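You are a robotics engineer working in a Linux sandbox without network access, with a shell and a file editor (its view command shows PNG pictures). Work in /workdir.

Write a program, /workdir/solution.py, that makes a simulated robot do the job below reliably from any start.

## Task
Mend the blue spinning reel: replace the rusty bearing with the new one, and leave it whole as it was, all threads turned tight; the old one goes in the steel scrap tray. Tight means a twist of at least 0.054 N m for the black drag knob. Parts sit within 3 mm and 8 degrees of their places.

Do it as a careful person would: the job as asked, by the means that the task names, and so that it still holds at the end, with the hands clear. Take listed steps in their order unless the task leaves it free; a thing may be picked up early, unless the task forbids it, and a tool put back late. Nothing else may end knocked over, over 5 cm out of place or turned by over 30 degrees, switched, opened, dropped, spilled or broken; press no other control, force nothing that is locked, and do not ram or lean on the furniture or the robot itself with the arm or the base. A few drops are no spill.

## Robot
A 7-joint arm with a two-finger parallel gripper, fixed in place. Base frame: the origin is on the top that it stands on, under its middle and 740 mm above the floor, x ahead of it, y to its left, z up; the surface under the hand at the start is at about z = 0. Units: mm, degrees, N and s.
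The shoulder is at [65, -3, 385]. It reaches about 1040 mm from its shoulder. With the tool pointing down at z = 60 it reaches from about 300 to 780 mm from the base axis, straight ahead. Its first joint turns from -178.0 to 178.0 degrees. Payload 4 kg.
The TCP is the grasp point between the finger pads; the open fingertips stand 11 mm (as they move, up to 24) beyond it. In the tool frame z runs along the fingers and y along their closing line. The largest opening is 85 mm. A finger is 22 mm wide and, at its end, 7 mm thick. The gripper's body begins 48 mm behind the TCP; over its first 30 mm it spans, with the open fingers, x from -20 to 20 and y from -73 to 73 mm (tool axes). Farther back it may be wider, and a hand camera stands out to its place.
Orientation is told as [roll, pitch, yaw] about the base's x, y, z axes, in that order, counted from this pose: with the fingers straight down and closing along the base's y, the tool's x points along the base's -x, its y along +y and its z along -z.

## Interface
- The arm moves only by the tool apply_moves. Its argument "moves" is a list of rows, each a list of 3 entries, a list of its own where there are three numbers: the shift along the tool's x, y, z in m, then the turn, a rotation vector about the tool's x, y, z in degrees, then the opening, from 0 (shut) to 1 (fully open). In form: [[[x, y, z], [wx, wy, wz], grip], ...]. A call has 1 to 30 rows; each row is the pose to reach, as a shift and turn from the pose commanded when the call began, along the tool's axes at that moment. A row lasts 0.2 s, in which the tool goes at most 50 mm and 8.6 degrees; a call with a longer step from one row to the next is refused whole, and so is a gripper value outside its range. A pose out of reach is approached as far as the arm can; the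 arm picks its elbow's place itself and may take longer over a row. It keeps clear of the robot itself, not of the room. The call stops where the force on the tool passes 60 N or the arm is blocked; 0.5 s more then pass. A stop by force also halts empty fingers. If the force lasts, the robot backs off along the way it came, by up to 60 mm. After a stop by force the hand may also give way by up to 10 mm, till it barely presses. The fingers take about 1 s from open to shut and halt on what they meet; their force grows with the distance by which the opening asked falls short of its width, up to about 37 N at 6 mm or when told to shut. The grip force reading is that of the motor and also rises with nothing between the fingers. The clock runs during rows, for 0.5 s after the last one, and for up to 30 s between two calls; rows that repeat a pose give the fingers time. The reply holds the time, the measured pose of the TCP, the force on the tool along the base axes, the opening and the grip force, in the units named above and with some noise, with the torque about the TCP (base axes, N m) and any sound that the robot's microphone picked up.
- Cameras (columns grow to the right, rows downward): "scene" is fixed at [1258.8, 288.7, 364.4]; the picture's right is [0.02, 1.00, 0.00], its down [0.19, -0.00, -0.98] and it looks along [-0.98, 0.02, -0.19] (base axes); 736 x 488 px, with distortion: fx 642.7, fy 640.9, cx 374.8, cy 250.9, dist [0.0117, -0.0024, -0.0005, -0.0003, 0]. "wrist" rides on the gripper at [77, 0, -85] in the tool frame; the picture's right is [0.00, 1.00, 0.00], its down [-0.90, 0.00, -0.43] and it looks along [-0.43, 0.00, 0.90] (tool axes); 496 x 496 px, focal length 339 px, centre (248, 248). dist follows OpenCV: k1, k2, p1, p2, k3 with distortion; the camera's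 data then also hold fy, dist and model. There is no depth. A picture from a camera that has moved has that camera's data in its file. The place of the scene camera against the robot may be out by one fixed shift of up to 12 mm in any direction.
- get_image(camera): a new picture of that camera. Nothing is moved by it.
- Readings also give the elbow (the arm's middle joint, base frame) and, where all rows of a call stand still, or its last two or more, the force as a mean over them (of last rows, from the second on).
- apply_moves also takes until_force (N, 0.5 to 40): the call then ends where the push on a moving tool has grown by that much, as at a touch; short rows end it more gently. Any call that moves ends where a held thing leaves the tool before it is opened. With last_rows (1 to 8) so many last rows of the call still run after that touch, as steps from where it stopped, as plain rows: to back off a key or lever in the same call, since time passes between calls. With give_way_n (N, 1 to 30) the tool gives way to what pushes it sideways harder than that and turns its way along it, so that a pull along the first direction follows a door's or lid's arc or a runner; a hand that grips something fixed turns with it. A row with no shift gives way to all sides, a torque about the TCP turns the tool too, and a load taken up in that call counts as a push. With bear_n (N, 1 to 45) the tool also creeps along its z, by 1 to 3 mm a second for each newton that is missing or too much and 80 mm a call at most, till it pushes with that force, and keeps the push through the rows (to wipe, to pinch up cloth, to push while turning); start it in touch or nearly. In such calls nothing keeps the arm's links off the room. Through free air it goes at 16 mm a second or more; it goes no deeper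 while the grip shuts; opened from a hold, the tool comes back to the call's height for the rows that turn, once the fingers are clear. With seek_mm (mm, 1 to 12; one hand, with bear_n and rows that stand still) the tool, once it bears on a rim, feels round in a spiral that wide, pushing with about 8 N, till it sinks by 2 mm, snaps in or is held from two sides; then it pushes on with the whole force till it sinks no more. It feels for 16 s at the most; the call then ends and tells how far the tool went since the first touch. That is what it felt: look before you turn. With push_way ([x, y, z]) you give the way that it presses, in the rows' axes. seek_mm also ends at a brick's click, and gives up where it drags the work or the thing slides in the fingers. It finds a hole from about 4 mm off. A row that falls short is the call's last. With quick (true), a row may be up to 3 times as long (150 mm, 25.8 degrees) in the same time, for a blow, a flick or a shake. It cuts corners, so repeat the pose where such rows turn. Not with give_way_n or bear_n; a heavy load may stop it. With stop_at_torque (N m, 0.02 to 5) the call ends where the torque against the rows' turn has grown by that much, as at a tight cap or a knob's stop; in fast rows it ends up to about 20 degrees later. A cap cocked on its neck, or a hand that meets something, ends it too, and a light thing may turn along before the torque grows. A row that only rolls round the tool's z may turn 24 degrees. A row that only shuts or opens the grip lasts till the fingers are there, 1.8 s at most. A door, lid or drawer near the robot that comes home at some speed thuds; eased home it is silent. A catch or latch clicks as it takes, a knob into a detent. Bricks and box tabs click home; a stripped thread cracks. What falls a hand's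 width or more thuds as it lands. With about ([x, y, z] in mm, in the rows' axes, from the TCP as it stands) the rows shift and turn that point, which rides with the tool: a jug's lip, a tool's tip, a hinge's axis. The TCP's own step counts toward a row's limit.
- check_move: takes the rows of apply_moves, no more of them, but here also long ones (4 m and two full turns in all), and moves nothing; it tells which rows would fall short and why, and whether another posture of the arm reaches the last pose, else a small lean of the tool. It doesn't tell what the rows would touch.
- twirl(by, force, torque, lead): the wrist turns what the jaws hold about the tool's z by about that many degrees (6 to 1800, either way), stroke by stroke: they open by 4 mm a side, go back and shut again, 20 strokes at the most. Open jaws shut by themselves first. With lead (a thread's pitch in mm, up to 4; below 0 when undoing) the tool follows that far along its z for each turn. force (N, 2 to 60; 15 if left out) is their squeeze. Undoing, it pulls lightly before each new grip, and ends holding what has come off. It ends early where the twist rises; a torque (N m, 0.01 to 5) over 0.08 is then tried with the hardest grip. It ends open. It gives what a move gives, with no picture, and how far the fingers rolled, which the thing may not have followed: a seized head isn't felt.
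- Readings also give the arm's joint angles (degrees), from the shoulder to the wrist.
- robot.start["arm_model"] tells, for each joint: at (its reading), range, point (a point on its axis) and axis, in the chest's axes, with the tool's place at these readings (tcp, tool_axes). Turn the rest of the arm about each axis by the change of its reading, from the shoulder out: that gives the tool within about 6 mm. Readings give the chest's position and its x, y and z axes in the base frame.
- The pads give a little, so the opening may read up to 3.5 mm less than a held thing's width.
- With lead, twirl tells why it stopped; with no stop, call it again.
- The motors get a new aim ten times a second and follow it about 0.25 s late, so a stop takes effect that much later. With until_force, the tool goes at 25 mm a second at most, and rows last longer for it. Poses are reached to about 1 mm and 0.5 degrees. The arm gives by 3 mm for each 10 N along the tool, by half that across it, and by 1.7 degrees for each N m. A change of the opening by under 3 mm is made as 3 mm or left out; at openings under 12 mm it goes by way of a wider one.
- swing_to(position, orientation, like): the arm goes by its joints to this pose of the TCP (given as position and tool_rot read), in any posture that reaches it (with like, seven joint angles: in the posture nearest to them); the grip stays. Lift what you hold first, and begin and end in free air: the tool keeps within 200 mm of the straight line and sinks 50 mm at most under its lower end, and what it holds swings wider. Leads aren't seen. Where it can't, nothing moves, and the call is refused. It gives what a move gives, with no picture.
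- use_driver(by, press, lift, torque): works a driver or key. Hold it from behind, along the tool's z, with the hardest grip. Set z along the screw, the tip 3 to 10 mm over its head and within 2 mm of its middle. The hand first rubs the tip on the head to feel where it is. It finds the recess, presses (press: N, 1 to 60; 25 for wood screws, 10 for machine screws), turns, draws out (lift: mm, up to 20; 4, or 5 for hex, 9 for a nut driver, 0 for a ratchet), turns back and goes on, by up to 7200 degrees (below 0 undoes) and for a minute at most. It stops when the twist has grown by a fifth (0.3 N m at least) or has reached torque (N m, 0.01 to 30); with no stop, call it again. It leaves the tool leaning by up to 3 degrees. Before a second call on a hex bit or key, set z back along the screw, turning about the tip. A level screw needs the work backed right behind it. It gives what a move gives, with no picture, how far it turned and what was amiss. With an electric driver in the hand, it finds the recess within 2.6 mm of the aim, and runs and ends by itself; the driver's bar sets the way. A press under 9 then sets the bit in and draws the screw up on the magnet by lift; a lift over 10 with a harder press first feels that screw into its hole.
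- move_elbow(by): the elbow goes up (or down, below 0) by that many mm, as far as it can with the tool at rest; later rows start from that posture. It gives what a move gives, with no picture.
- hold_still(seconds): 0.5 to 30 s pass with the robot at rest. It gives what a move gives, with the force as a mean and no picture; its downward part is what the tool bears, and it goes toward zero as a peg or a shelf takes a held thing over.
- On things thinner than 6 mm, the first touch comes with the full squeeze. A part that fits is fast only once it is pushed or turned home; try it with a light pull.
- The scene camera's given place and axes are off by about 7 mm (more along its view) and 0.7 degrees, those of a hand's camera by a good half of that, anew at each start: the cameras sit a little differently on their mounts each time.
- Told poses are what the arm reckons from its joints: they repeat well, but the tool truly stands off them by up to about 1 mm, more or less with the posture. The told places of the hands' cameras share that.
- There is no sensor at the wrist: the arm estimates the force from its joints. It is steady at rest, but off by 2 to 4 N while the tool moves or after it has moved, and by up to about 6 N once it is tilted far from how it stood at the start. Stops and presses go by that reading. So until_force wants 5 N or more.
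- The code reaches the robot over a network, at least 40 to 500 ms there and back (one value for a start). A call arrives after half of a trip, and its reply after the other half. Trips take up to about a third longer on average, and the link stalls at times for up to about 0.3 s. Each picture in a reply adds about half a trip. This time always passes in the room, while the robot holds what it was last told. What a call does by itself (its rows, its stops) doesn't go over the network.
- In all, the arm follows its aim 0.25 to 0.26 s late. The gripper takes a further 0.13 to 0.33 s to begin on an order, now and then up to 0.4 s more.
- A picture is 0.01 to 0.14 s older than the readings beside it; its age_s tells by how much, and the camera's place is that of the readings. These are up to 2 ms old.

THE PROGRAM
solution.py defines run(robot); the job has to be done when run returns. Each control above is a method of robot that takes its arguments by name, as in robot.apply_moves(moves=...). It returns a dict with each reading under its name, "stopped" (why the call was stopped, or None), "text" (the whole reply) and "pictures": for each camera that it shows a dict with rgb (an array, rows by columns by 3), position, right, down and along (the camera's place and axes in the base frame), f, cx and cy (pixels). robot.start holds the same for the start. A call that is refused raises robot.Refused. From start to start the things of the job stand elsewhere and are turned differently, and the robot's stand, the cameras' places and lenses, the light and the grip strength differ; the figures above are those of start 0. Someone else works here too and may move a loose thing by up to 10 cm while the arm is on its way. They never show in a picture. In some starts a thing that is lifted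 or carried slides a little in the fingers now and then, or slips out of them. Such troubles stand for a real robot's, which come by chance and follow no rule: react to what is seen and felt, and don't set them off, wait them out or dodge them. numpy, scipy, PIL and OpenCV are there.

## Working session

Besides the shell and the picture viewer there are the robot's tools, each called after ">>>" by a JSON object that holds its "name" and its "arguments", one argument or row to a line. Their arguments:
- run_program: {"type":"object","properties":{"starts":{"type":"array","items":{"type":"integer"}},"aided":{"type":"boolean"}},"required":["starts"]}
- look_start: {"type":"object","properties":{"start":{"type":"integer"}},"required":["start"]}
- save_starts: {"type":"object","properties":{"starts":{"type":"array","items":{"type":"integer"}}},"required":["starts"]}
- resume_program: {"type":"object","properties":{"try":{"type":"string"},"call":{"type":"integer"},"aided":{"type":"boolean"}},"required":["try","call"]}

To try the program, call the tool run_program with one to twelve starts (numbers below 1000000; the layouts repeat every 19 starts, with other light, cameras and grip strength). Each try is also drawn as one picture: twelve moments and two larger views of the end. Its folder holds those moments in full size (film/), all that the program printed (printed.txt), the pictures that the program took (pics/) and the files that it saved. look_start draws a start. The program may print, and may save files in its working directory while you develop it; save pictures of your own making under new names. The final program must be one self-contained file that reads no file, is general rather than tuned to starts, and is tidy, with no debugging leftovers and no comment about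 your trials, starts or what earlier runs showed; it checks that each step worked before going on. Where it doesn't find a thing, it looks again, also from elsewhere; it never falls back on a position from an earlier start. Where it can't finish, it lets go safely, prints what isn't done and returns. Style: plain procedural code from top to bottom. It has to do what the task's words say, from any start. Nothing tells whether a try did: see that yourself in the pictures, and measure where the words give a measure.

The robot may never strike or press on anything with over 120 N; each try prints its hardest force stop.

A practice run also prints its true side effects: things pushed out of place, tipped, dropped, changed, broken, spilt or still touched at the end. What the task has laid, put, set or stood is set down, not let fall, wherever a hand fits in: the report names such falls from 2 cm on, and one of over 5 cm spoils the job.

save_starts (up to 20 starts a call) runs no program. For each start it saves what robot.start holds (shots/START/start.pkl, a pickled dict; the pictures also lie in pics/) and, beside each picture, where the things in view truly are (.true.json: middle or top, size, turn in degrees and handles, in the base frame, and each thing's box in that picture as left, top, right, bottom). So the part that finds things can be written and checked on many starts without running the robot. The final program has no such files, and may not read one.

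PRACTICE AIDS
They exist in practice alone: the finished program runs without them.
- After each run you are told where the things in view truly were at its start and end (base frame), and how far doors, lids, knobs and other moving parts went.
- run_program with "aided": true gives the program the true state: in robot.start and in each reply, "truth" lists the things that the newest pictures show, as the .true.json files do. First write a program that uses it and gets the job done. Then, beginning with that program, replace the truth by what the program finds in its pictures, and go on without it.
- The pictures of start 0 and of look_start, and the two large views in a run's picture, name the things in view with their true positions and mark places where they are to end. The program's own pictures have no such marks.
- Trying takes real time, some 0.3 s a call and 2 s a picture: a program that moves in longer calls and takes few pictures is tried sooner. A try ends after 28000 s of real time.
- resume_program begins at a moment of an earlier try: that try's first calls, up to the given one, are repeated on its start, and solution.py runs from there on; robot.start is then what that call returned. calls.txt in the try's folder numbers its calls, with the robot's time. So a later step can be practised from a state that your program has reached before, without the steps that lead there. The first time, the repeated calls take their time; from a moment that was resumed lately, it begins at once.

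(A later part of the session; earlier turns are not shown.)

```bash
cd /workdir && cat src/d_look.py
```

```text
# ---------------------------------------------------------------- looking for things

def prepared(picture, on_hand=True):
    """A picture with its camera's error, and a mask of where the fingers leave it clear."""
    clear = np.ones(picture["rgb"].shape[:2], np.uint8)
    if on_hand:
        half, tip = S.reply["width"] / 2, tip_reach(S.reply["width"])
        picture = dict(picture, error=S.camera_error)
        for side in (-1, 1):
            for outline in ([(11, half, tip), (11, half + 14, tip), (11, half + 14, tip - 38), (11, half, tip - 38),
                             (-11, half, tip - 38), (-11, half, tip)],
                            [(20, half + 4, tip - 36), (20, half + 32, tip - 40), (20, 73, -55), (20, 4, -55)]):
                corners = project(picture, S.position + (np.array(outline) * (1, side, 1)) @ S.axes.T)
                cv2.fillConvexPoly(clear, cv2.convexHull(np.round(corners).astype(np.int32)), 0)
        clear[440:] = 0
    return dict(picture, rgb=balanced(picture["rgb"]), clear=clear, error=S.camera_error if on_hand else np.zeros(6))


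def snap(name="wrist"):
    picture = prepared(S.robot.get_image(camera=name)["pictures"][name], name == "wrist")
    keep(picture)  #D
    return picture


def view_pose(point, z, yaw, slant):
    """Where the TCP stands, at height z, when the camera sees a point at a slant from the vertical."""
    return at_height(point + (77 - (z + 85 - point[2]) * np.tan(np.radians(slant))) * heading(yaw), z)


def look_at(point, slant=12.0, z=TRAVEL_Z, unlike=(), apart=0.35):
    """A picture of a point from above, past the reel, from a direction apart from those of other pictures."""
    z = max(z, travel_height())
    rim = point + 18 * np.array([heading(angle) for angle in range(0, 360, 90)])
    options, reel = [], reel_balls()
    for yaw, lean in itertools.product(S.yaw + np.arange(-180, 180, 20), (0, 20)):
        axes = hand_axes(yaw, lean)
        position = within_reach(view_pose(point, z, yaw, slant) + 0.5 * lean * (heading(yaw) * -3 + UP), axes)
        along = axes @ (-0.43, 0, 0.903)
        view = dict(position=position + axes @ (77, 0, -85), right=axes[:, 1], down=np.cross(along, axes[:, 1]),
                    along=along, f=340, cx=248, cy=248, error=np.zeros(6))
        pixels = project(view, rim)
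        alike = sum(max(0, apart - math.dist(sight(view, point), sight(other, point))) for other in unlike)
        cost = (0.1 * abs(unwound(position, yaw) - S.yaw) + lean + 300 * alike
                + 100 * hidden(view, rim, reel).mean()
                + max(0, 35 - pixels.min(), pixels[:, 0].max() - 460, pixels[:, 1].max() - 275))
        if abs(wrist_angle(position, yaw)) < 140:
            options.append((cost, yaw, lean, position))
    for _, yaw, lean, position in sorted(options, key=lambda option: option[0]):
        if S.reel is None or clearance([(position, hand_axes(yaw, lean))], hand_boxes(85, 28), reel) > 8:
            travel(position, yaw, lean)
            return snap()
    raise Setback("there is no room to look from")


def find_board():
    """Find the board and the reel on it, from high above."""
    guesses = [mat_middle(snap("scene")), mat_middle(snap())]
    guesses = [guess for guess in guesses if guess is not None and 250 < np.linalg.norm(guess[:2]) < 950]
    guesses += [S.shoulder * (1, 1, 0) + 520 * heading(angle) for angle in (0, 40, -40, 80, -80, 120, -120)]
    for guess in guesses:
        unwind_arm(guess)
        middle = mat_middle(snap())
        if middle is not None and find_reel(middle):
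            return
    raise GiveUp("the reel was not found")


def find_reel(near):
    pictures = []
    for _ in range(3):
        pictures.append(look_at(at_height(near, BOARD_TOP), 12, 400, pictures))
        board_score, board = fit_board(pictures[-1], near)
        reel_score, reel = fit_reel(pictures[-1], board if board_score > 0.5 else near)
        dbg("board", board_score, board, "reel", reel_score, reel)  #D
        if board_score > 0.55 and reel_score > 0.85:
            S.board, S.reel = board, reel
            return True
        near = board if board_score > 0.4 else near
    return False


def calibrate_camera():
    """Find the shaft and the error of the camera's mount, by seeing the knob from several sides."""
    face = at_height(S.reel, PARTS["drag knob"]["seat"] + PARTS["drag knob"]["face"])
    middle = unwound(face, bearing_of(face - S.shoulder) + 180)
    views = []
    for turn, z, slant in ((0, 330, 18), (100, 245, 26), (0, 245, 2), (0, 245, 26), (-100, 245, 26)):
        travel(view_pose(face, z, middle + turn, slant), middle + turn)
        picture = snap()
        score, found = fit_distance([picture], "drag knob", face, 14 if views else 30, range(-20, 21))
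        dbg("cal", score, found)  #D
        if score > 0.5:
            face = face if views else in_sight(picture, found, face[2])
            views.append((picture, found, 0.5 * (z < 300)))
    if len(views) < 4:
        raise Setback("the drag knob was not seen on the reel")

    def misses(x):
        """How far each view's knob is from where it should be: in pixels, and by its size in distance."""
        true = at_height(x[6:], face[2])
        across = [project(picture, true, x[:6]) - project(picture, found) for picture, found, _ in views]
        along = [weight * (math.dist(camera(picture, x[:6])[0], true) - math.dist(camera(picture)[0], found))
                 for picture, found, weight in views]
        return np.concatenate([*across, along, x[:3] / 4, x[3:6] / 0.3])

    fit = least_squares(misses, np.r_[np.zeros(6), face[:2]], loss="soft_l1")
    dbg("calibrated", fit.x, fit.fun)  #D
    if np.abs(fit.fun[:-6]).max() > 4:
        raise Setback("the views of the drag knob disagree")
    S.camera_error = fit.x[:6]
    S.board[:2] += fit.x[6:] - S.reel[:2]
    S.reel[:2] = fit.x[6:]


def tour():
    """Places to look at so as to see all of the board and the table round it."""
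    spots = [(130, -80), (130, 50), (-20, -115), (-165, -70), (-165, 50), (-20, 85), (240, -10), (-270, 0)]
    return [at_height(placed((u, v, 0), S.reel), BOARD_TOP) for u, v in spots]


def find_tray():
    """Look for the tray where it was last, then all round; a second look from above confirms it."""
    pictures = []
    for spot in ([] if S.tray is None else [at_height(S.tray, BOARD_TOP)]) + 2 * tour():
        pictures.append(look_at(spot, 10, 300, pictures[-8:-7]))
        score, pose = fit_tray(pictures[-1], spot, 200)
        dbg("tray", score, pose)  #D
        if score > 0.5 and np.linalg.norm(pose[:2] - spot[:2]) > 40:
            score, pose = fit_tray(look_at(at_height(pose, BOARD_TOP), 8, 300), pose, 60)
            dbg("tray again", score, pose)  #D
        if score > 0.55:
            S.tray = pose
            return
    raise GiveUp("the scrap tray was not found")


def likely_places(picture, name, near):
    """Where in a picture a loose part may lie, the likeliest first."""
    part = PARTS[name]
    circles, contrast, points = face_scores(picture, name, at_height(near, BOARD_TOP + part["face"]), 190, 1.0)
    score = np.minimum(circles, 0.6) + 0.6 * contrast
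    colours, seen, _ = flat_view(picture, at_height(near, BOARD_TOP + part["face"]), 190, 1.0)
    shade = tint(colours, "line" if name == "spool" else part["tint"][0])
    radius = np.linalg.norm(grid(2 * part["radius"], 1.0), axis=-1) / part["radius"]
    patch = mean_within(shade, seen, radius < 0.9) - 2 * mean_within(shade, seen, (radius > 1.5) & (radius < 2))
    score = np.maximum(score, np.minimum(0.3 + 1.5 * patch, 0.6) + 0.02 * patch)   # a patch may be the part aslant
    off_limits = hidden(picture, points[::2, ::2], reel_balls())
    off_limits |= outside(points[::2, ::2], placed(LEAFLET_SHAPES[0], S.reel)) < -10
    off_limits |= outside(points[::2, ::2], placed(box(BOARD_HALF), S.board)) > 130
    score *= ~off_limits.repeat(2, axis=0).repeat(2, axis=1)[:len(score), :len(score)]
    for ball in part_balls(skip=(name,)):
        score[gap_to(points, [ball]) < 0] *= 0.8
    places = []
    while len(places) < 3 and score.max() > 0.45:
        value, place = peak(score, points)
        dbg("  likely", name, value, place)  #D
        places.append(place)
        score[np.linalg.norm(points - place, axis=-1) < part["radius"] + 12] = 0
    return places


def scores_at(pictures, name, face, axes):
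    """How well a face fits each picture: by its circles, and by its colour."""
    maps = [face_scores(picture, name, face, 0.5, 0.5, axes) for picture in pictures]
    return [circles[1, 1] for circles, _, _ in maps], [contrast[1, 1] for _, contrast, _ in maps]


def is_part(pictures, name, face, axes):
    """Whether a fitted face is the part's: its circles in every picture, its colour in one at least."""
    circles, contrast = scores_at(pictures, name, face, axes)
    dbg("  is_part", name, face, axes[:, 2], np.array(circles), np.array(contrast))  #D
    if name == "drag knob":                                  # the grey stand may be as dark as the knob
        return min(circles) > 0.25 and np.mean(circles) > (0.38 if max(contrast) > 0.3 else 0.52)
    if name == "spool" and min(circles) > 0.38:              # and as grey as the spool
        return True
    return min(circles) > 0.18 and np.mean(circles) > 0.3 and max(contrast) > 0.25


def lie_of(pictures, face, tilt=0.0, toward=0.0):
    """How a part lies: the middle and the axes of its face, and the pictures that show this."""
    return SimpleNamespace(face=face, tilt=tilt, toward=toward, axes=tilted(tilt, toward), pictures=pictures)


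def flat_lie(pictures, name, near):
    """The best fit of a part that lies flat, on a known top unless it clearly does not, and its score."""
    score, face = fit_distance(pictures, name, near, 5, range(-20, 29, 2), 0.7)
    dbg("  flat", name, score, face)  #D
    for top in supports():
        z = top[6] + PARTS[name]["face"]
        resting_score, resting = fit_face(pictures, name, in_sight(pictures[0], face, z), 3)
        if outside(resting, top) < 3 and (-4 < z - face[2] < 7 or resting_score > score - 0.08):
            return score, lie_of(pictures, resting)
    return score, lie_of(pictures, in_sight(pictures[0], face, face[2] + 1.5))


def slanted_lie(pictures, name, near):
    """The best fit of a part that lies aslant, in the two pictures that face it most, and its score."""
    def fit_at(centre, reach, rises, tilt, toward, step):
        axes = tilted(tilt, toward)
        facing = sorted(pictures, key=lambda picture: -sight(picture, centre) @ axes[:, 2])[:2]
        score, face = fit_face(facing, name, centre, reach, rises, axes, step)
        return score, lie_of(facing, face, tilt, toward)

    fits = [fit_at(in_sight(pictures[0], near, z), 8, (0,), tilt, toward, 1.0)
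            for tilt, toward, z in itertools.product((20, 40, 60), range(0, 360, 30), range(8, 50, 4))]
    for spread in (10, 4):
        _, lie = max(fits, key=lambda found: found[0])
        fits = [fit_at(lie.face, 3, (-1.5, 0, 1.5), lie.tilt + spread * a, lie.toward + spread * b, 0.7)
                for a, b in itertools.product((-1, 0, 1), (-2, -1, 0, 1, 2))]
    score, lie = max(fits, key=lambda found: found[0])
    dbg("  slanted", name, score, lie.face, lie.tilt, lie.toward)  #D
    return score, lie


def floor_under(point):
    return next(top[6] for top in supports() if outside(point, top) < 0)


def upturned_knob(pictures, near):
    """How the knob lies if its plain underside faces up; else None."""
    _, under = slanted_lie(pictures, "knob's underside", near)
    if np.min(scores_at(under.pictures, "knob's underside", under.face, under.axes)) < 0.45:
        return None
    face = under.face - PARTS["drag knob"]["face"] * under.axes[:, 2]
    return lie_of(under.pictures, face, 180 - under.tilt * (under.tilt > 12), under.toward + 180)


def upturned_spool(pictures, near):
    """How the spool lies if it stands on its head, from the rim of its skirt; else None."""
    part = PARTS["spool"]
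    _, rim = fit_face(pictures, "spool's skirt", in_sight(pictures[0], near, floor_under(near) + part["height"]), 12)
    circles, contrast = scores_at(pictures, "spool's skirt", rim, np.eye(3))
    dbg("  upturned", rim, np.array(circles), np.array(contrast))  #D
    return lie_of(pictures, rim - part["face"] * UP, 180.0) if min(circles) > 0.4 and min(contrast) > 0.3 else None


def toppled_spool(picture, near):
    """How the spool lies if it is on its side, from the band of its line beside its steel skirt; else None."""
    part, floor = PARTS["spool"], floor_under(near)
    colours, seen, points = flat_view(picture, at_height(near, floor + part["radius"] + 14), 75, 1.0)
    line, band, skirt = tint(colours, "line"), (10, 0, 0, 7, 24, 0), (-12, 0, 0, 10, 22, 0)
    layers = [(line, seen, 1, band, None), (line, seen, -1, (*band[:5], 6), band),
              (tint(colours, "steel"), seen, 0.5, skirt, None)]
    _, pose = fit_outline(layers, points, 1.0, 42, range(0, 360, 8))
    score, pose = fit_outline(layers, points, 1.0, 42, pose[2] + np.arange(-5, 5.1, 1))
    dbg("  toppled", score, pose)  #D
    face = at_height(pose, floor + part["radius"] - 1) + (part["face"] - part["height"] / 2) * heading(pose[2])
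    return lie_of([picture], face, 90.0, pose[2]) if score > 1.0 else None


def examine(name, place, picture):
    """Look at a likely place from more sides; tells how the part lies there, or None if it is not there."""
    pictures = [picture, look_at(place, 24, unlike=[picture])]
    score, lie = flat_lie(pictures, name, place)
    flat = is_part(pictures, name, lie.face, lie.axes)
    circles, _ = scores_at(pictures, name, lie.face, lie.axes)
    if name == "spool":
        upturned = np.mean(circles) < 0.4 and upturned_spool(pictures, place)
        return upturned or (lie if flat else toppled_spool(look_at(place, 0), place))
    finless = name == "drag knob" and min(abs(fin_edges(view, lie.face)) for view in pictures) < 0.07
    if flat and score > 0.8 and min(circles) > 0.7 * max(circles) and not (finless or S.failed_grips):
        return lie                                           # with less, a part that leans could look flat
    for _ in range(2):
        pictures.append(look_at(place, 30, unlike=pictures[1:], apart=0.8))
    upturned = finless and upturned_knob(pictures, place)
    if upturned:
        return upturned
    slanted_score, slanted = slanted_lie(pictures, name, place)
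    flat_score, _ = fit_face(slanted.pictures, name, lie.face, 3, (-2, 0, 2), step=0.7)
    dbg("  flat again", flat_score)  #D
    if slanted.tilt > 12 and slanted_score > max(flat_score + 0.12, 0.6):
        return slanted if is_part(slanted.pictures, name, slanted.face, slanted.axes) else None
    return lie if flat else None


def find_part(name):
    """Look for a loose part where it was last, then all round; tells how it lies."""
    pictures, tried = [], []
    for spot in ([S.last_seen[name]] if name in S.last_seen else []) + 2 * tour():
        pictures.append(look_at(spot, 2, unlike=pictures[-8:-7]))
        for place in likely_places(pictures[-1], name, spot):
            if sum(np.linalg.norm(place - other) < 12 for other in tried) >= 2:
                continue
            tried.append(place)
            lie = examine(name, place, pictures[-1])
            if lie:
                middle = lie.face - (PARTS[name]["face"] - PARTS[name]["height"] / 2) * lie.axes[:, 2]
                S.places[name] = S.last_seen[name] = middle - PARTS[name]["height"] / 2 * UP
                return lie
    S.places.pop(name, None)
    return None


def see_again(name, lie):
    """Make sure that a part still lies where it did, if the camera has a view of its face, and refine its place."""
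    picture = snap()
    in_view = sight(picture, lie.face) @ lie.axes[:, 2] > 0.7 and not hidden(picture, lie.face, reel_balls() + (0, 0, 0, 5))
    if in_view and lie.tilt < 90:
        _, face = fit_face([picture], name, lie.face, 5, axes=lie.axes)
        dbg("  again", face - lie.face)  #D
        if not is_part([picture, lie.pictures[-1]], name, face, lie.axes):
            raise Setback(f"the {name} is no longer where it was")
        lie.face, lie.pictures = face, [*lie.pictures, picture]


def working_yaw():
    """The yaw at which the fingers close along the reel, between the arms of its rotor."""
    shaft = at_height(S.reel, 0)
    yaws = [S.reel[2] + 90, S.reel[2] - 90]
    return unwound(shaft, yaws[0] if abs(wrist_angle(shaft, yaws[0])) < 125 else yaws[1])


def top_part():
    return S.stack[-1] if S.stack else "collar"


def top_face():
    """The middle of the face of the top part on the shaft."""
    return at_height(S.reel, PARTS[top_part()]["seat"] + PARTS[top_part()]["face"] + S.rise)


def sight_shaft(yaw):
    """Look at the top part on the shaft and take the shaft's place from it; None if it is not there."""
    for slant in (18, 4):
        travel(view_pose(top_face(), TRAVEL_Z, yaw, slant), yaw)
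        picture = snap()
        _, face = fit_face([picture], top_part(), top_face(), 14)
        if is_part([picture], top_part(), face, np.eye(3)):
            S.reel[:2] = face[:2]
            return picture
    return None


def find_shaft(yaw):
    """As sight_shaft, but looks for the reel anew if it is not where it was."""
    picture = sight_shaft(yaw)
    if picture is None and find_reel(S.reel):
        picture = sight_shaft(yaw)
    if picture is None:
        raise Setback(f"the {top_part()} was not seen on the reel")
    return picture


def height_on_shaft(name, below):
    """How far a part is over its seat, from two views; None if the part below it is the top one."""
    face = at_height(S.reel, PARTS[name]["seat"] + PARTS[name]["face"])
    pictures, yaw = [], S.yaw if abs(wrist_angle(face, S.yaw)) < 130 else working_yaw()
    for slant in (24, -2):
        travel(view_pose(face, TRAVEL_Z + 10, yaw, slant), yaw)
        pictures.append(snap())
    score, found = fit_face(pictures, name, face, 5, np.arange(-6, SHAFT_TOP + 6 - PARTS[name]["seat"], 1.0))
    rival, _ = fit_face(pictures, below, at_height(face, PARTS[below]["seat"] + PARTS[below]["face"]), 5)
    dbg("height on shaft", name, found - face, score, rival)  #D
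    return found[2] - face[2] if score > rival and is_part(pictures, name, found, np.eye(3)) else None


def face_in_hand(picture):
    """The middle of the held part's face, or None if it does not sit square in the fingers."""
    name = S.held.name
    centre = S.position + (PARTS[name]["face"] - S.held.drop) * UP
    score, face = fit_face([dict(picture, clear=np.ones_like(picture["clear"]))], name, centre, 7)
    dbg("in hand", name, score, S.axes.T @ (face - centre))  #D
    return face if score > 0.3 else None
```

```bash
cd /workdir && sed -n 1,300p src/e_task.py
```

```text
# ---------------------------------------------------------------- handling parts

def close_on(name, underside, width=None, square=True):
    """Shut the fingers on a part whose underside is at a height, and check that they hold it."""
    width = PARTS[name]["width"] if width is None else width
    found = set_grip(0)
    if abs(found - width) > (2.5 if square else 4.0):
        set_grip(max(found + 12, PARTS[name]["opening"]))
        raise Setback(f"the fingers closed to {found} mm and missed the {name}")
    S.held = SimpleNamespace(name=name, width=found, drop=S.position[2] - underside, square=square,
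                             lean=0.0, slide=0.0, bite=3.0, hold=PARTS[name]["hold"], offset=np.zeros(3))
    S.places.pop(name, None)


def let_go():
    name, width = S.held.name, S.held.width
    S.held = None
    S.parked_at[name] = S.yaw
    set_grip(max(width + 11, PARTS[name]["opening"] - 4))


def reach_for(position, force=7.0, tries=2):
    """Go straight to a position by feel; tells whether nothing was in the way."""
    for _ in range(tries):
        distance = np.linalg.norm(position - S.aim)
        if distance < 1 or feel(distance, force, way=(position - S.aim) / distance) < 1.5:
            return True
    return False


def lower(position, early, late):
    """Come down to a touch that is due between early mm over and late mm under a position."""
    if not reach_for(position + early * UP, 8.0, 3):
        return False
    for _ in range(3):
        if feel(S.aim[2] - position[2] + late, 5.5, 1.5, -UP) == 0 or S.position[2] < position[2] + 1.5:
            break
    return True


def grip_options(name, lie, yaws):
    """The ways to have a loose part between the pads, each with its cost; a square grip is the cheapest."""
    options, fallen = [], lie.tilt >= 90
    for yaw, lean in itertools.product(yaws, np.arange(-60, 61, 7.5)):
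        slant = lean - slope_along(lie, yaw)
        if abs(slant) > (91 if fallen else 62) or (lie.tilt < 180 and abs(slope_along(lie, yaw + 90)) > 6):
            continue
        for depth, shift in ((3.0, 0), (1.5, 0), (3.0, 6), (3.0, 11)):
            slide, bite = (-np.sign(lean) * shift, 2 * depth) if fallen else between_pads(slant, depth, shift)
            askew = bool(lie.tilt or lean or depth < 3 or shift)
            cost = 45 * askew + 0.4 * abs(slant) + 10 * (3 - depth) + 5 * shift
            if name in ("click gear", "spool"):              # as it was set down, so that it goes back as it was
                cost += 38 * (askew or abs(wrap(yaw - S.parked_at.get(name, yaw))) > 1)
            cost += sum(max(0, 60 - 2 * np.hypot(wrap(yaw - a), lean - b)) for a, b in S.failed_grips)
            if not shift or (abs(slide) < 8.5 and bite > -1.5):
                options.append((cost, yaw, lean, slide, bite))
    return options


def slope_along(lie, yaw):
    """The lean of a hand at a yaw that stands square to a part's face; an upturned part is only turned half way."""
    return 90.0 if lie.tilt == 180 else lie.tilt * np.cos(np.radians(yaw - lie.toward))


def plan_grip(name, lie, skip=()):
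    """A hand pose to take a loose part, or None; it is a square one, if there is room for that."""
    part = PARTS[name]
    all_round = (lie.toward if lie.tilt else S.parked_at.get(name, 0.0)) + np.arange(0, 360, 5)
    holds = [(0, all_round, part["height"] / 2 if lie.tilt >= 90 else part["hold"], part["width"], part["opening"])]
    if name == "drag knob":                                  # by its fin, or else by its rim
        fin = fin_direction(lie.pictures[-1], lie.face)
        holds = [(0, (fin, fin + 180), *holds[0][2:])] * int(lie.tilt < 90) + [(70, all_round, *KNOB_RIM)]
    grips = []
    for extra, yaws, hold, width, opening in holds:
        if not grips or grips[0].cost > extra:
            point = lie.face + (hold - part["face"]) * lie.axes[:, 2]
            grip = choose_pose(point, width, opening, grip_options(name, lie, yaws), (name, *skip))
            if grip:
                vars(grip).update(cost=grip.cost + extra, hold=hold, width=width, opening=opening,
                                  square=not (extra or lie.tilt or grip.lean) and grip.bite == 3)
                grips.append(grip)
    return min(grips, key=lambda grip: grip.cost, default=None)


def part_in_the_way(name, lie):
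    """The parked part that may cover another, or without which there would be room to grip it; or None."""
    gaps = {other: math.dist(place, S.last_seen[name]) - PARTS[other]["radius"]
            for other, place in S.places.items() if other not in (name, "rusty bearing")}
    for other in sorted(gaps, key=gaps.get):
        grip = lie and plan_grip(name, lie, (other,))
        if (grip and grip.room > 3) or (lie is None and gaps[other] < 15):
            return other
    return None


def find_grip(name):
    """Find a loose part and plan a grip on it; tells how it lies and the grip, each None if there is none."""
    lie = find_part(name)
    return lie, lie and plan_grip(name, lie)


def pick_up(name, may_make_room=True):
    """Find a loose part and take hold of it; it may not sit square in the fingers."""
    part = PARTS[name]
    lie, grip = find_grip(name)
    other = may_make_room and not (grip and grip.room > 3) and part_in_the_way(name, lie)
    if other:
        print(f"The {other} is in the way of the {name}; parking it elsewhere.")
        pick_up(other, may_make_room=False)
        S.held.square = False
        put_down()
        lie, grip = find_grip(name)
    if lie is None:
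        raise GiveUp(f"the {name} was not found")
    if grip is None:
        raise Setback(f"there is no room to grip the {name}")
    dbg("grasp", name, grip)  #D
    way = hand_axes(grip.yaw, grip.lean)[:, 2]
    to_grip = (grip.hold - part["face"]) * lie.axes[:, 2] + grip.offset
    come_before(lie.face + to_grip, grip.yaw, grip.lean, 55, grip.opening)
    see_again(name, lie)
    if name == "drag knob" and grip.square:
        move(S.aim, S.yaw + wrap(fin_direction(lie.pictures[-1], lie.face) - S.yaw, 180))
    position = lie.face + to_grip
    free = reach_for(position - (part["height"] - grip.hold + 8) * way)
    if free:                                                 # the fingertips are now just over the part
        see_again(name, lie)
        if math.dist(lie.face + to_grip, position) > 3:
            raise Setback(f"the {name} has moved")
    S.failed_grips.append((grip.yaw, grip.lean))
    if not (free and reach_for(position)):
        S.tray_is_stale = True
        raise Setback(f"the fingers met something beside the {name}")
    close_on(name, lie.face[2] - part["face"], grip.width, grip.square)
    vars(S.held).update(lean=grip.lean - slope_along(lie, grip.yaw), slide=grip.slide, bite=grip.bite, hold=grip.hold)
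    if not grip.lean:
        move(S.aim + 25 * UP, step=8)
    elif not (reach_for(S.aim + 2 * UP) and reach_for(S.aim - 50 * way, 9.0)):
        let_go()
        raise Setback(f"the {name} caught on something")
    S.failed_grips.clear()


def free_spot():
    """A place on the board for the held part, near the shaft and apart from other things, with a hand pose."""
    held, part = S.held, PARTS[S.held.name]
    offsets = grid(220, 10).reshape(-1, 2)
    spots = at_height(S.board, BOARD_TOP) + offsets @ (heading(S.board[2]), heading(S.board[2] + 90))
    spots = spots[outside(spots, placed(box(BOARD_HALF), S.board)) < -part["radius"] - 6]
    cost = np.linalg.norm(spots[:, :2] - S.reel[:2], axis=1)
    cost += 60 * (outside(spots, placed(LEAFLET_SHAPES[0], S.reel)) < 75)
    apart = 46 if held.name == "spool" else 30
    gaps = [(gap_to(spots, [ball]), max(apart, ball[3] + 3)) for ball in part_balls()]
    gaps += [(gap_to(spots, reel_balls()), 14 if held.square else 50), (outside(spots, placed(STAND, S.reel)), 14),
             (outside(spots, placed(box(TRAY_HALF), S.tray)), apart)]
    if not held.square:
        cost += 150 * (np.linalg.norm((spots - S.last_seen[held.name])[:, :2], axis=1) < 30)
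    for gap, wanted in gaps:
        cost += 5 * np.maximum(wanted + part["radius"] - gap, 0) + 1e4 * (gap < part["radius"] + 6)

    yaws = S.yaw + np.arange(-180, 180, 15)
    square_grips = [(0, yaw, 0.0, 0.0, 3.0) for yaw in yaws]
    leans = [held.lean - np.clip(held.lean, -less, less) for less in range(0, 41, 10)]
    best = None
    for index in np.argsort(cost)[:150]:
        if cost[index] > 1e4 or (best and cost[index] > best[0]):
            break
        pose = choose_pose(spots[index] + part["hold"] * UP, part["width"], part["opening"], square_grips)
        if pose is None or pose.room < (6 if held.square else 9):
            continue                                         # it could not be picked up squarely from there
        point = spots[index] + held.hold * UP
        for lean in [] if held.square else leans:            # what slant is left, the part loses as it is let go
            slant = np.radians(abs(lean - held.lean))
            point = spots[index] + (held.hold * np.cos(slant) + part["radius"] * np.sin(slant)) * UP
            options = [(np.degrees(slant), yaw, lean, held.slide, held.bite) for yaw in yaws]
            pose = choose_pose(point + 3 * UP, held.width, held.width + 12, options)
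            if pose:
                break
        if pose and (not best or cost[index] + 3 * pose.cost < best[0]):
            best = (cost[index] + 3 * pose.cost, spots[index], point + pose.offset, pose)
    if best is None:
        raise GiveUp(f"there is no room on the board for the {held.name}")
    return best[1:]


def put_down():
    """Set the held part down on a free place of the board."""
    name, radius = S.held.name, PARTS[S.held.name]["radius"]
    for _ in range(6):
        spot, position, pose = free_spot()
        dbg("spot", name, spot, pose)  #D
        travel(within_reach(at_height(spot + 30 * heading(pose.yaw) * (name == "spool"), travel_height())), pose.yaw)
        picture = snap()
        colours, seen, points = flat_view(picture, spot, radius + 20, 1.0)
        seen &= (outside(points, (*spot[:2], 0, 0, 0, radius + 14)) < 0) & ~hidden(picture, points, obstacles())
        seen &= (outside(points, placed(box(BOARD_HALF), S.board)) < -7) & (outside(points, placed(STAND, S.reel)) > 8)
        taken = (tint(colours, "mat") < 0.2) & seen & (colours.min(axis=-1) > 0)
        dbg("  taken", taken.sum(), seen.sum())  #D
        if taken.sum() < 50:
            early = 7 if S.held.square else 14
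            come_before(position + early * UP, pose.yaw, pose.lean, 45)
            if lower(position, early, 8):
                let_go()
                S.places[name] = S.last_seen[name] = spot
                withdraw()
                return
        S.blocked.append((*spot[:2], BOARD_TOP + 15, radius + 10))
        S.tray_is_stale = True
    raise Setback(f"no free place was found for the {name}")


def fetch(name):
    """Pick a loose part up so that it sits square in the fingers, by way of a free place if need be."""
    for _ in range(4):
        pick_up(name)
        if S.held.square:
            return
        put_down()
    raise Setback(f"the {name} could not be gripped squarely")


def grip_position():
    """Where the TCP stands to grip the top part on the shaft."""
    part = PARTS[top_part()]
    return at_height(S.reel, part["seat"] + S.rise + part["hold"] - 3 + tip_reach(part["width"]))


def grip_top_part(yaw):
    """Bring the open fingers down round the top part on the shaft, and shut them."""
    name, position = top_part(), grip_position()
    come_before(position, yaw, 0.0, max(14, SHAFT_TOP + 32 - position[2]), PARTS[name]["opening"])
    if not reach_for(position):
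        raise Setback(f"the fingers met something beside the {name}")
    close_on(name, PARTS[name]["seat"] + S.rise)


def lift_off_shaft():
    """Draw the held part up off the shaft; tells whether it came."""
    for _ in range(3):
        if feel(S.aim[2] - S.held.drop - SHAFT_TOP - 6, 7.0) < 1:
            S.stack.pop()
            S.rise = 0.0
            return True
    return False


def turn_strokes():
    """The yaws between which the hand turns the knob, half a turn apart."""
    middle = bearing_of(at_height(S.reel, 0) - S.shoulder) + 180
    return middle - 90, middle + 90


def grip_fin():
    """Look at the knob on the shaft and take hold of its fin."""
    low, high = turn_strokes()
    picture = find_shaft(S.yaw if low <= S.yaw <= high else low + 90)
    fin = fin_direction(picture, top_face())
    S.first_turns.setdefault("drag knob", fin)
    grip_top_part(low + (fin - low) % 180)


def regrip_fin(yaw):
    """Open wider than the fin is long, turn the empty hand by half a turn to yaw, and grip again."""
    S.held = None
    set_grip(46)
    raise_elbow()
    if glide(grip_position(), yaw, 0.0, turn=13):
        raise Setback("the hand met something while it turned back")
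    close_on("drag knob", PARTS["drag knob"]["seat"] + S.rise)


def turn_knob(yaw, turn, press=0.0, **options):
    """Turn the held knob about the shaft to a yaw, following its thread; tells whether it was stopped."""
    start, z = S.yaw, S.position[2] - press
    shaft = S.aim + S.aim_axes @ S.held.offset
    yaws = np.linspace(start, yaw, int(np.ceil(abs(yaw - start) / turn)) + 1)
    way = [[*at_height(shaft - hand_axes(a) @ S.held.offset, z + THREAD_PITCH * (a - start) / 360), a, 0.0] for a in yaws]
    stopped = follow(np.array(way), **options)
    S.rise = float(np.clip(S.rise + THREAD_PITCH * (S.yaw - start) / 360, 0, THREAD_LENGTH))
    return stopped


def knob_is_free():
    """Pull lightly: a knob that is on its thread holds the hand back."""
    before = S.position[2]
    glide(at_height(S.aim, before + 2.6))
    dbg("pull", S.position[2] - before, S.reply["contact_force"], S.rise)  #D
    return S.position[2] - before > 0.8


def unscrew_knob():
    grip_fin()
    low, high = turn_strokes()
    for _ in range(20):
        if turn_knob(high, 13):
            raise Setback("the drag knob does not turn")
        if S.rise > THREAD_LENGTH - 1 and knob_is_free() and lift_off_shaft():
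            return
        regrip_fin(low)
    raise GiveUp("the drag knob does not come off")
```

```bash
cd /workdir && sed -n 300,600p src/e_task.py; cat src/dev.py; tail -30 runs/028_start57/calls.txt
```

```text
    raise GiveUp("the drag knob does not come off")


def take_off(name):
    """Take the top part off the shaft, and hold it."""
    if name == "drag knob":
        unscrew_knob()
        return
    picture = find_shaft(working_yaw())
    if name == "spool":
        S.first_turns.setdefault(name, spool_spin(picture, top_face()))
    grip_top_part(working_yaw())
    if not lift_off_shaft():
        raise Setback(f"the {name} does not come off the shaft")


def bring_over_shaft(name, yaw):
    """Hold a part just over the tip of the shaft, with its bore in line; the spool is turned as it was at first."""
    for patience in (1.5, 2.5, 6.0):
        find_shaft(yaw)
        fetch(name)
        travel(at_height(S.reel, travel_height()), yaw)
        picture = snap()
        face = face_in_hand(picture)
        if face is not None:
            S.held.offset = S.axes.T @ at_height(face - S.position, 0)
        if face is not None and np.linalg.norm(S.held.offset * (1, 0.5, 0)) < patience:
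            turn = wrap(S.first_turns[name] - spool_spin(picture, face), 120) if name == "spool" else 0.0
            yaw = S.yaw + turn * (abs(wrist_angle(S.aim, S.yaw + turn)) < 145)
            position = at_height(S.reel - hand_axes(yaw) @ S.held.offset, SHAFT_TOP + S.held.drop + 7)
            move(at_height(position, S.aim[2]), yaw)
            move(position, step=15)
            return
        S.held.square = False
        put_down()
    raise Setback(f"the {name} does not sit square in the fingers")


def put_on(name):
    """Slide a loose part down the shaft to its seat, and let go of it."""
    bring_over_shaft(name, working_yaw())
    S.stack.append(name)
    seated = PARTS[name]["seat"] + S.held.drop
    feel(16, 5.5, 1.5)
    for _ in range(3):
        if S.position[2] < SHAFT_TOP + S.held.drop - 5:
            feel(S.position[2] - seated - 3, 6.0)
            feel(min(9, S.position[2] - seated + 5), 5.5, 1.5)
        if S.position[2] < seated + 2.5:
            break
        if not send([(S.aim, S.aim_axes)] * 3, bear_n=8, seek_mm=5):
            take_in(S.reply, as_aim=True)
            S.aim[2] -= 0.3 * S.reply["contact_force"][2]
            glide(at_height(S.aim, S.position[2]))
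    dbg("seated", name, S.position[2] - seated)  #D
    if not seated - 4 < S.position[2] < seated + 8 and lift_off_shaft():
        raise Setback(f"the {name} does not come to rest on its seat")
    let_go()
    withdraw()


def is_tight(slack):
    """Turn on by single degrees: a knob that is home answers with a twist well over the slack reading."""
    for _ in range(3):
        twist = take_in(S.robot.hold_still(seconds=0.5))["torque"][2] - max(slack, 0.0)
        dbg("twist", S.yaw, twist, slack, S.reply["width"], S.rise)  #D
        if twist > TIGHT_TWIST:
            print(f"The drag knob is tight: {twist:.2f} N m.")
            return True
        glide(S.aim, S.yaw - 1.5, turn=0.75)
    return False


def start_knob():
    """Set the knob on the shaft, so that its fin will end as it was, and turn it till its thread has caught."""
    low, _ = turn_strokes()
    fin = S.first_turns["drag knob"] + 360 * THREAD_LENGTH / THREAD_PITCH
    bring_over_shaft("drag knob", low + 50 + (fin - low - 50) % 180)
    if feel(13, 5.5, 1.0) == 0:
        raise Setback("the drag knob did not meet the shaft")
    dbg("knob touch", S.position[2] - S.held.drop)  #D
    S.stack.append("drag knob")
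    S.rise = THREAD_LENGTH
    turn_knob(max(low - 50, S.yaw - 200), 7.5, press=1.5)
    if knob_is_free() and lift_off_shaft():
        raise Setback("the thread of the drag knob did not catch")


def tighten_knob():
    if not S.held:
        grip_fin()
    low, high = turn_strokes()
    slack = S.reply["torque"][2]
    for _ in range(18):
        if S.yaw < low + 1:
            regrip_fin(S.yaw + 180)
            slack = S.reply["torque"][2]
        if turn_knob(low, 13 if S.rise > 1.2 else 4, stop_at_torque=TIGHT_TWIST) and is_tight(slack):
            S.rise = 0.0
            let_go()
            withdraw()
            return
    if knob_is_free():
        lift_off_shaft()
    raise Setback("the drag knob does not come tight")


def put_in_tray():
    """Set the held rusty bearing down on the floor of the tray."""
    held, poses = S.held, []
    options = [(0.7 * abs(lean), yaw, lean, held.slide, held.bite)
               for yaw in S.yaw + np.arange(-180, 180, 15) for lean in range(-30, 31, 5)]
    board = placed(box(BOARD_HALF), S.board)
    may_tip = outside(S.tray, board) < 2                     # it still lies flat, perhaps over the board's edge
    for u, v in itertools.product((0, -12, 12), (0, -10, 10)):
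        point = at_height(placed((u, v, 0), S.tray), TRAY_FLOOR + 7)
        pose = choose_pose(point, held.width, held.width + 11, options)
        if pose:
            cost = pose.cost + 0.3 * np.hypot(u, v) + 3 * may_tip * max(0, outside(point, board) + 8)
            poses.append((cost, point + pose.offset - 2.5 * UP, pose))
    if not poses:
        raise Setback("there is no room for the hand over the scrap tray")
    _, position, pose = min(poses, key=lambda option: option[0])
    dbg("tray pose", position, pose)  #D
    come_before(position + 9 * UP, pose.yaw, pose.lean, 66)
    score, tray = fit_tray(snap(), S.tray, 30)
    dbg("tray near", score, tray)  #D
    if score < 0.4 or np.linalg.norm(tray[:2] - S.tray[:2]) > 14 or not lower(position, 9, 14):
        raise Setback("the scrap tray is no longer where it was")
    let_go()
    S.last_seen[held.name] = at_height(S.position, TRAY_FLOOR)
    withdraw()


# ---------------------------------------------------------------- the steps of the job

def survey():
    find_board()
    calibrate_camera()
    find_tray()
    if find_part("new bearing") is None:
        raise GiveUp("the new bearing was not found")


def look_on_shaft(name):
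    """See whether a part is on the shaft and how far over its seat, and keep both; tells whether it is."""
    S.stack = [other for other in S.stack if other != name]
    rise = height_on_shaft(name, top_part())
    S.stack += [name] * (rise is not None)
    S.rise = max(0.0, rise or 0.0)
    return rise is not None


def remove(name):
    """Take a part off the reel and park it."""
    if name in S.stack:
        take_off(name)
    if S.held:
        put_down()
    elif find_part(name) is None:
        raise GiveUp(f"the {name} is lost")


def scrap(name):
    """Bring the rusty bearing into the tray, and see that it lies there."""
    find_tray()
    if name in S.stack:
        take_off(name)
    if not S.held:
        fetch(name)
    put_in_tray()
    check_scrap(name)


def check_scrap(name):
    if find_part(name) is None:
        raise GiveUp(f"the {name} is lost")
    find_tray()
    if outside(S.places[name], placed(box(TRAY_HALF), S.tray)) > -5:
        raise Setback(f"the {name} lies outside the scrap tray")


def fit(name):
    """Put a part on the shaft, and see that it is on its seat."""
    if S.held:
        put_down()
    if name not in S.stack:
        put_on(name)
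    if not look_on_shaft(name):
        raise Setback(f"the {name} is not on the shaft")
    if S.rise > 2.5:
        take_off(name)
        raise Setback(f"the {name} was not on its seat")
    S.rise = 0.0


def screw_on(name):
    """Put the knob on, turn it tight, and see that it is down on the spool."""
    if S.held:
        put_down()
    if name not in S.stack:
        start_knob()
    tighten_knob()
    if not look_on_shaft(name):
        raise Setback("the drag knob is not on the shaft")
    if S.rise > 2.5:
        unscrew_knob()
        raise Setback("the drag knob was tight but not down on the spool")


def attempt(step, *parts):
    """Do a step; after a setback, draw back and begin it anew."""
    for _ in range(7):
        try:
            if S.lost and not look_on_shaft(S.lost) and S.lost not in parts:
                find_part(S.lost)
            S.lost = None
            if S.tray_is_stale and not S.held:
                S.tray_is_stale, S.blocked = False, []
                find_tray()
            step(*parts)
            return
        except (Setback, S.robot.Refused) as setback:
            print(f"{setback}; trying again")
            draw_back()
    raise GiveUp("too many attempts failed")


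def draw_back():
    """Go up and away; the knob is let go of if it is on its thread."""
    try:
        if S.held and S.held.name in S.stack:
            let_go()
        elif not S.held and S.grip == 0:
            set_grip(max(30, S.reply["width"]))
        withdraw()
    except (Setback, S.robot.Refused) as setback:
        print(setback)


def leave():
    """Set down what is still in the hand, and take the hand clear of everything."""
    for _ in range(3):
        try:
            draw_back()
            if S.held:
                put_down()
            move(within_reach(at_height(S.aim, max(S.aim[2], 330))), lean=0.0)
            return
        except (Setback, GiveUp, S.robot.Refused) as reason:
            print(reason)
    if S.held:
        feel(S.aim[2], 6.0)
        let_go()
        draw_back()


def run(robot):
    joints = np.array(robot.start["arm_model"]["point"]) + robot.start["chest position"]
    S.__dict__.clear()
    S.__dict__.update(
        robot=robot, grip=1.0, held=None, camera_error=np.zeros(6),
        shoulder=at_height(joints[0], joints[1][2]),
        links=np.linalg.norm(np.diff([*joints[1::2], robot.start["position"]], axis=0), axis=1),
        board=None, reel=None, tray=None, tray_is_stale=False, blocked=[], places={}, last_seen={},
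        parked_at={}, failed_grips=[], entry=None, first_turns={}, lost=None, rise=0.0,
        stack=["rusty bearing", "click gear", "spool", "drag knob"])
    take_in(robot.start, as_aim=True)

    steps = [("find the reel, the tray and the new bearing", survey),
             ("take off the drag knob", remove, "drag knob"),
             ("take off the spool", remove, "spool"),
             ("take off the click gear", remove, "click gear"),
             ("put the rusty bearing in the scrap tray", scrap, "rusty bearing"),
             ("fit the new bearing", fit, "new bearing"),
             ("fit the click gear", fit, "click gear"),
             ("fit the spool", fit, "spool"),
             ("screw the drag knob tight", screw_on, "drag knob")]
    undone = [words for words, *_ in steps]
    for words, step, *parts in steps:
        dbg("=====", words)  #D
        try:
            attempt(step, *parts)
            undone.remove(words)
        except GiveUp as reason:
            print(f"Could not {words}: {reason}.")
            if step is not scrap or S.stack or S.held:       # with the shaft bare, the reel can still be built up
                break
    leave()
    print(f"Not done: {'; '.join(undone)}." if undone else "The reel is mended.")

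# ======== development wrapper
import pickle as _pk, time as _tm, traceback as _tb
np.set_printoptions(suppress=True, precision=2, linewidth=220)
_LOG = open('log.txt', 'w'); _N = [0]; _T0 = _tm.time(); _T = {}
def _f(x):
    if isinstance(x, (float, np.floating)): return '%.2f' % x
    if isinstance(x, SimpleNamespace): return ' '.join(f'{k}={_f(v)}' for k, v in vars(x).items())
    return str(x)
import builtins as _b
def dbg(*a): _b.print(*[_f(x) for x in a], file=_LOG, flush=True)
def print(*a): dbg('PRINT', *a); _b.print(*a)
def keep(p):
    _N[0] += 1
    d = {k: v for k, v in p.items() if k not in ('rgb', 'clear')}
    d.update(rgb=cv2.imencode('.png', p['rgb'].round().astype(np.uint8))[1], clear=cv2.imencode('.png', p['clear'])[1], tcp=S.position, axes=S.axes, held=vars(S.held) if S.held else None, truth=_T.get('t'), reel=None if S.reel is None else S.reel.copy(), board=S.board, tray=S.tray, places=dict(S.places))
    _pk.dump(d, open('p%03d.pkl' % _N[0], 'wb'))
    dbg('PIC', _N[0], ' | '.join('%s %s t%s y%s' % (t['name'].split()[-1] if 'bear' not in t['name'] and 'spool' not in t['name'] else t['name'].split()[0], t['centre'], t['tilt'], t['yaw']) for t in _T.get('t') or [] if 'centre' in t and not t['name'].startswith(('reel s', 'spinning'))).replace('.0', ''))
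class _Wrap:
    def __init__(s, r): s.r = r; s.start = r.start; s.Refused = r.Refused
    def __getattr__(s, n):
        def call(**k):
            try: r = getattr(s.r, n)(**k)
            except s.r.Refused as e: dbg('REFUSED', n, e); raise
            _T['t'] = r.get('truth')
            if n != 'get_image':
                o = {a: b for a, b in k.items() if a != 'moves'}
                dbg('   .', n[:5], len(k.get('moves', [])), o or '', r['time'], '(%d)' % (_tm.time() - _T0), r['position'], r['tool_rot'], 'F', r['contact_force'], 'Tz', r['torque'][2], 'w', r['width'], 'j', [round(r['joint angles'][i]) for i in (0, 2, 6)])
                std = ('time','position','tool_rot','contact_force','torque','width','grip_force','joint angles','elbow','chest','joints allow','mean force')
                ex = [l for l in r['text'].split('\n') if not l.startswith(std)]
                if ex: dbg('     >>', ' | '.join(ex).replace("the force on the tool changed by as much as was asked; the commanded pose now lies on the row's line, as far along as the tool got", 'touch')[:300])
            return r
        return call
_run = run
def run(robot):
    t = _tm.process_time(); t1 = _tm.time()
    try: _run(_Wrap(robot))
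    except Exception: dbg(_tb.format_exc()); raise
    finally: dbg('CPU', _tm.process_time() - t, 'wall', _tm.time() - t1)
201 369.9 s apply_moves
202 371.6 s apply_moves
203 373.9 s apply_moves
204 379.4 s apply_moves
205 381.2 s apply_moves
206 382.5 s apply_moves
207 383.6 s apply_moves
208 384.9 s apply_moves
209 386.5 s apply_moves
210 388.6 s apply_moves
211 389.5 s apply_moves
212 391.2 s apply_moves
213 392.1 s apply_moves
214 392.2 s get_image
215 394.1 s apply_moves
216 394.9 s apply_moves
217 395.1 s get_image
218 400.3 s apply_moves
219 401.2 s apply_moves
220 401.4 s get_image
221 408.2 s apply_moves
222 409.5 s apply_moves
223 409.6 s get_image
224 412.5 s apply_moves
225 413.4 s apply_moves
226 413.5 s get_image
227 415.3 s apply_moves
228 415.4 s get_image
229 417.1 s apply_moves
230 417.9 s apply_moves
```

>>> {"name": "resume_program", "arguments": {
  "try": "028_start57",
  "call": 230,
  "aided": true
}}

```text
start 57: the program ran to its end; ended at 798 s after 232 calls; force stops 0; side effects: none; picture: runs/029_start57/film.png
truly, at the start (base frame, mm): new bearing middle [489.0, 397.0, 18.0], turned 172.0 degrees; spool with green line middle [407.0, 315.0, 148.0], turned 45.0 degrees; black drag knob middle [407.0, 315.0, 177.0], turned 45.0 degrees; scrap top [573.0, 435.0, 18.0], turned -73.0 degrees; spinning reel leaflet middle [137.0, 423.0, 133.0], turned 40.0 degrees; blue spinning reel middle [368.0, 305.0, 94.0], turned 45.0 degrees
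truly, at the end (base frame, mm): spool with green line middle [408.0, 316.0, 148.0], turned 45.0 degrees; black drag knob middle [408.0, 316.0, 177.0], turned -134.0 degrees; rusty bearing middle [574.0, 438.0, 22.0], turned 105.0 degrees; scrap top [575.0, 436.0, 18.0], turned -73.0 degrees; blue spinning reel middle [370.0, 306.0, 94.0], turned 45.0 degrees; reel service board middle [411.0, 298.0, 7.0], turned 45.0 degrees; spinning reel leaflet middle [137.0, 423.0, 133.0], turned 40.0 degrees; steel scrap tray middle [575.0, 436.0, 24.0], turned -73.0 degrees
The drag knob is tight: 0.59 N m.
The reel is mended.
```

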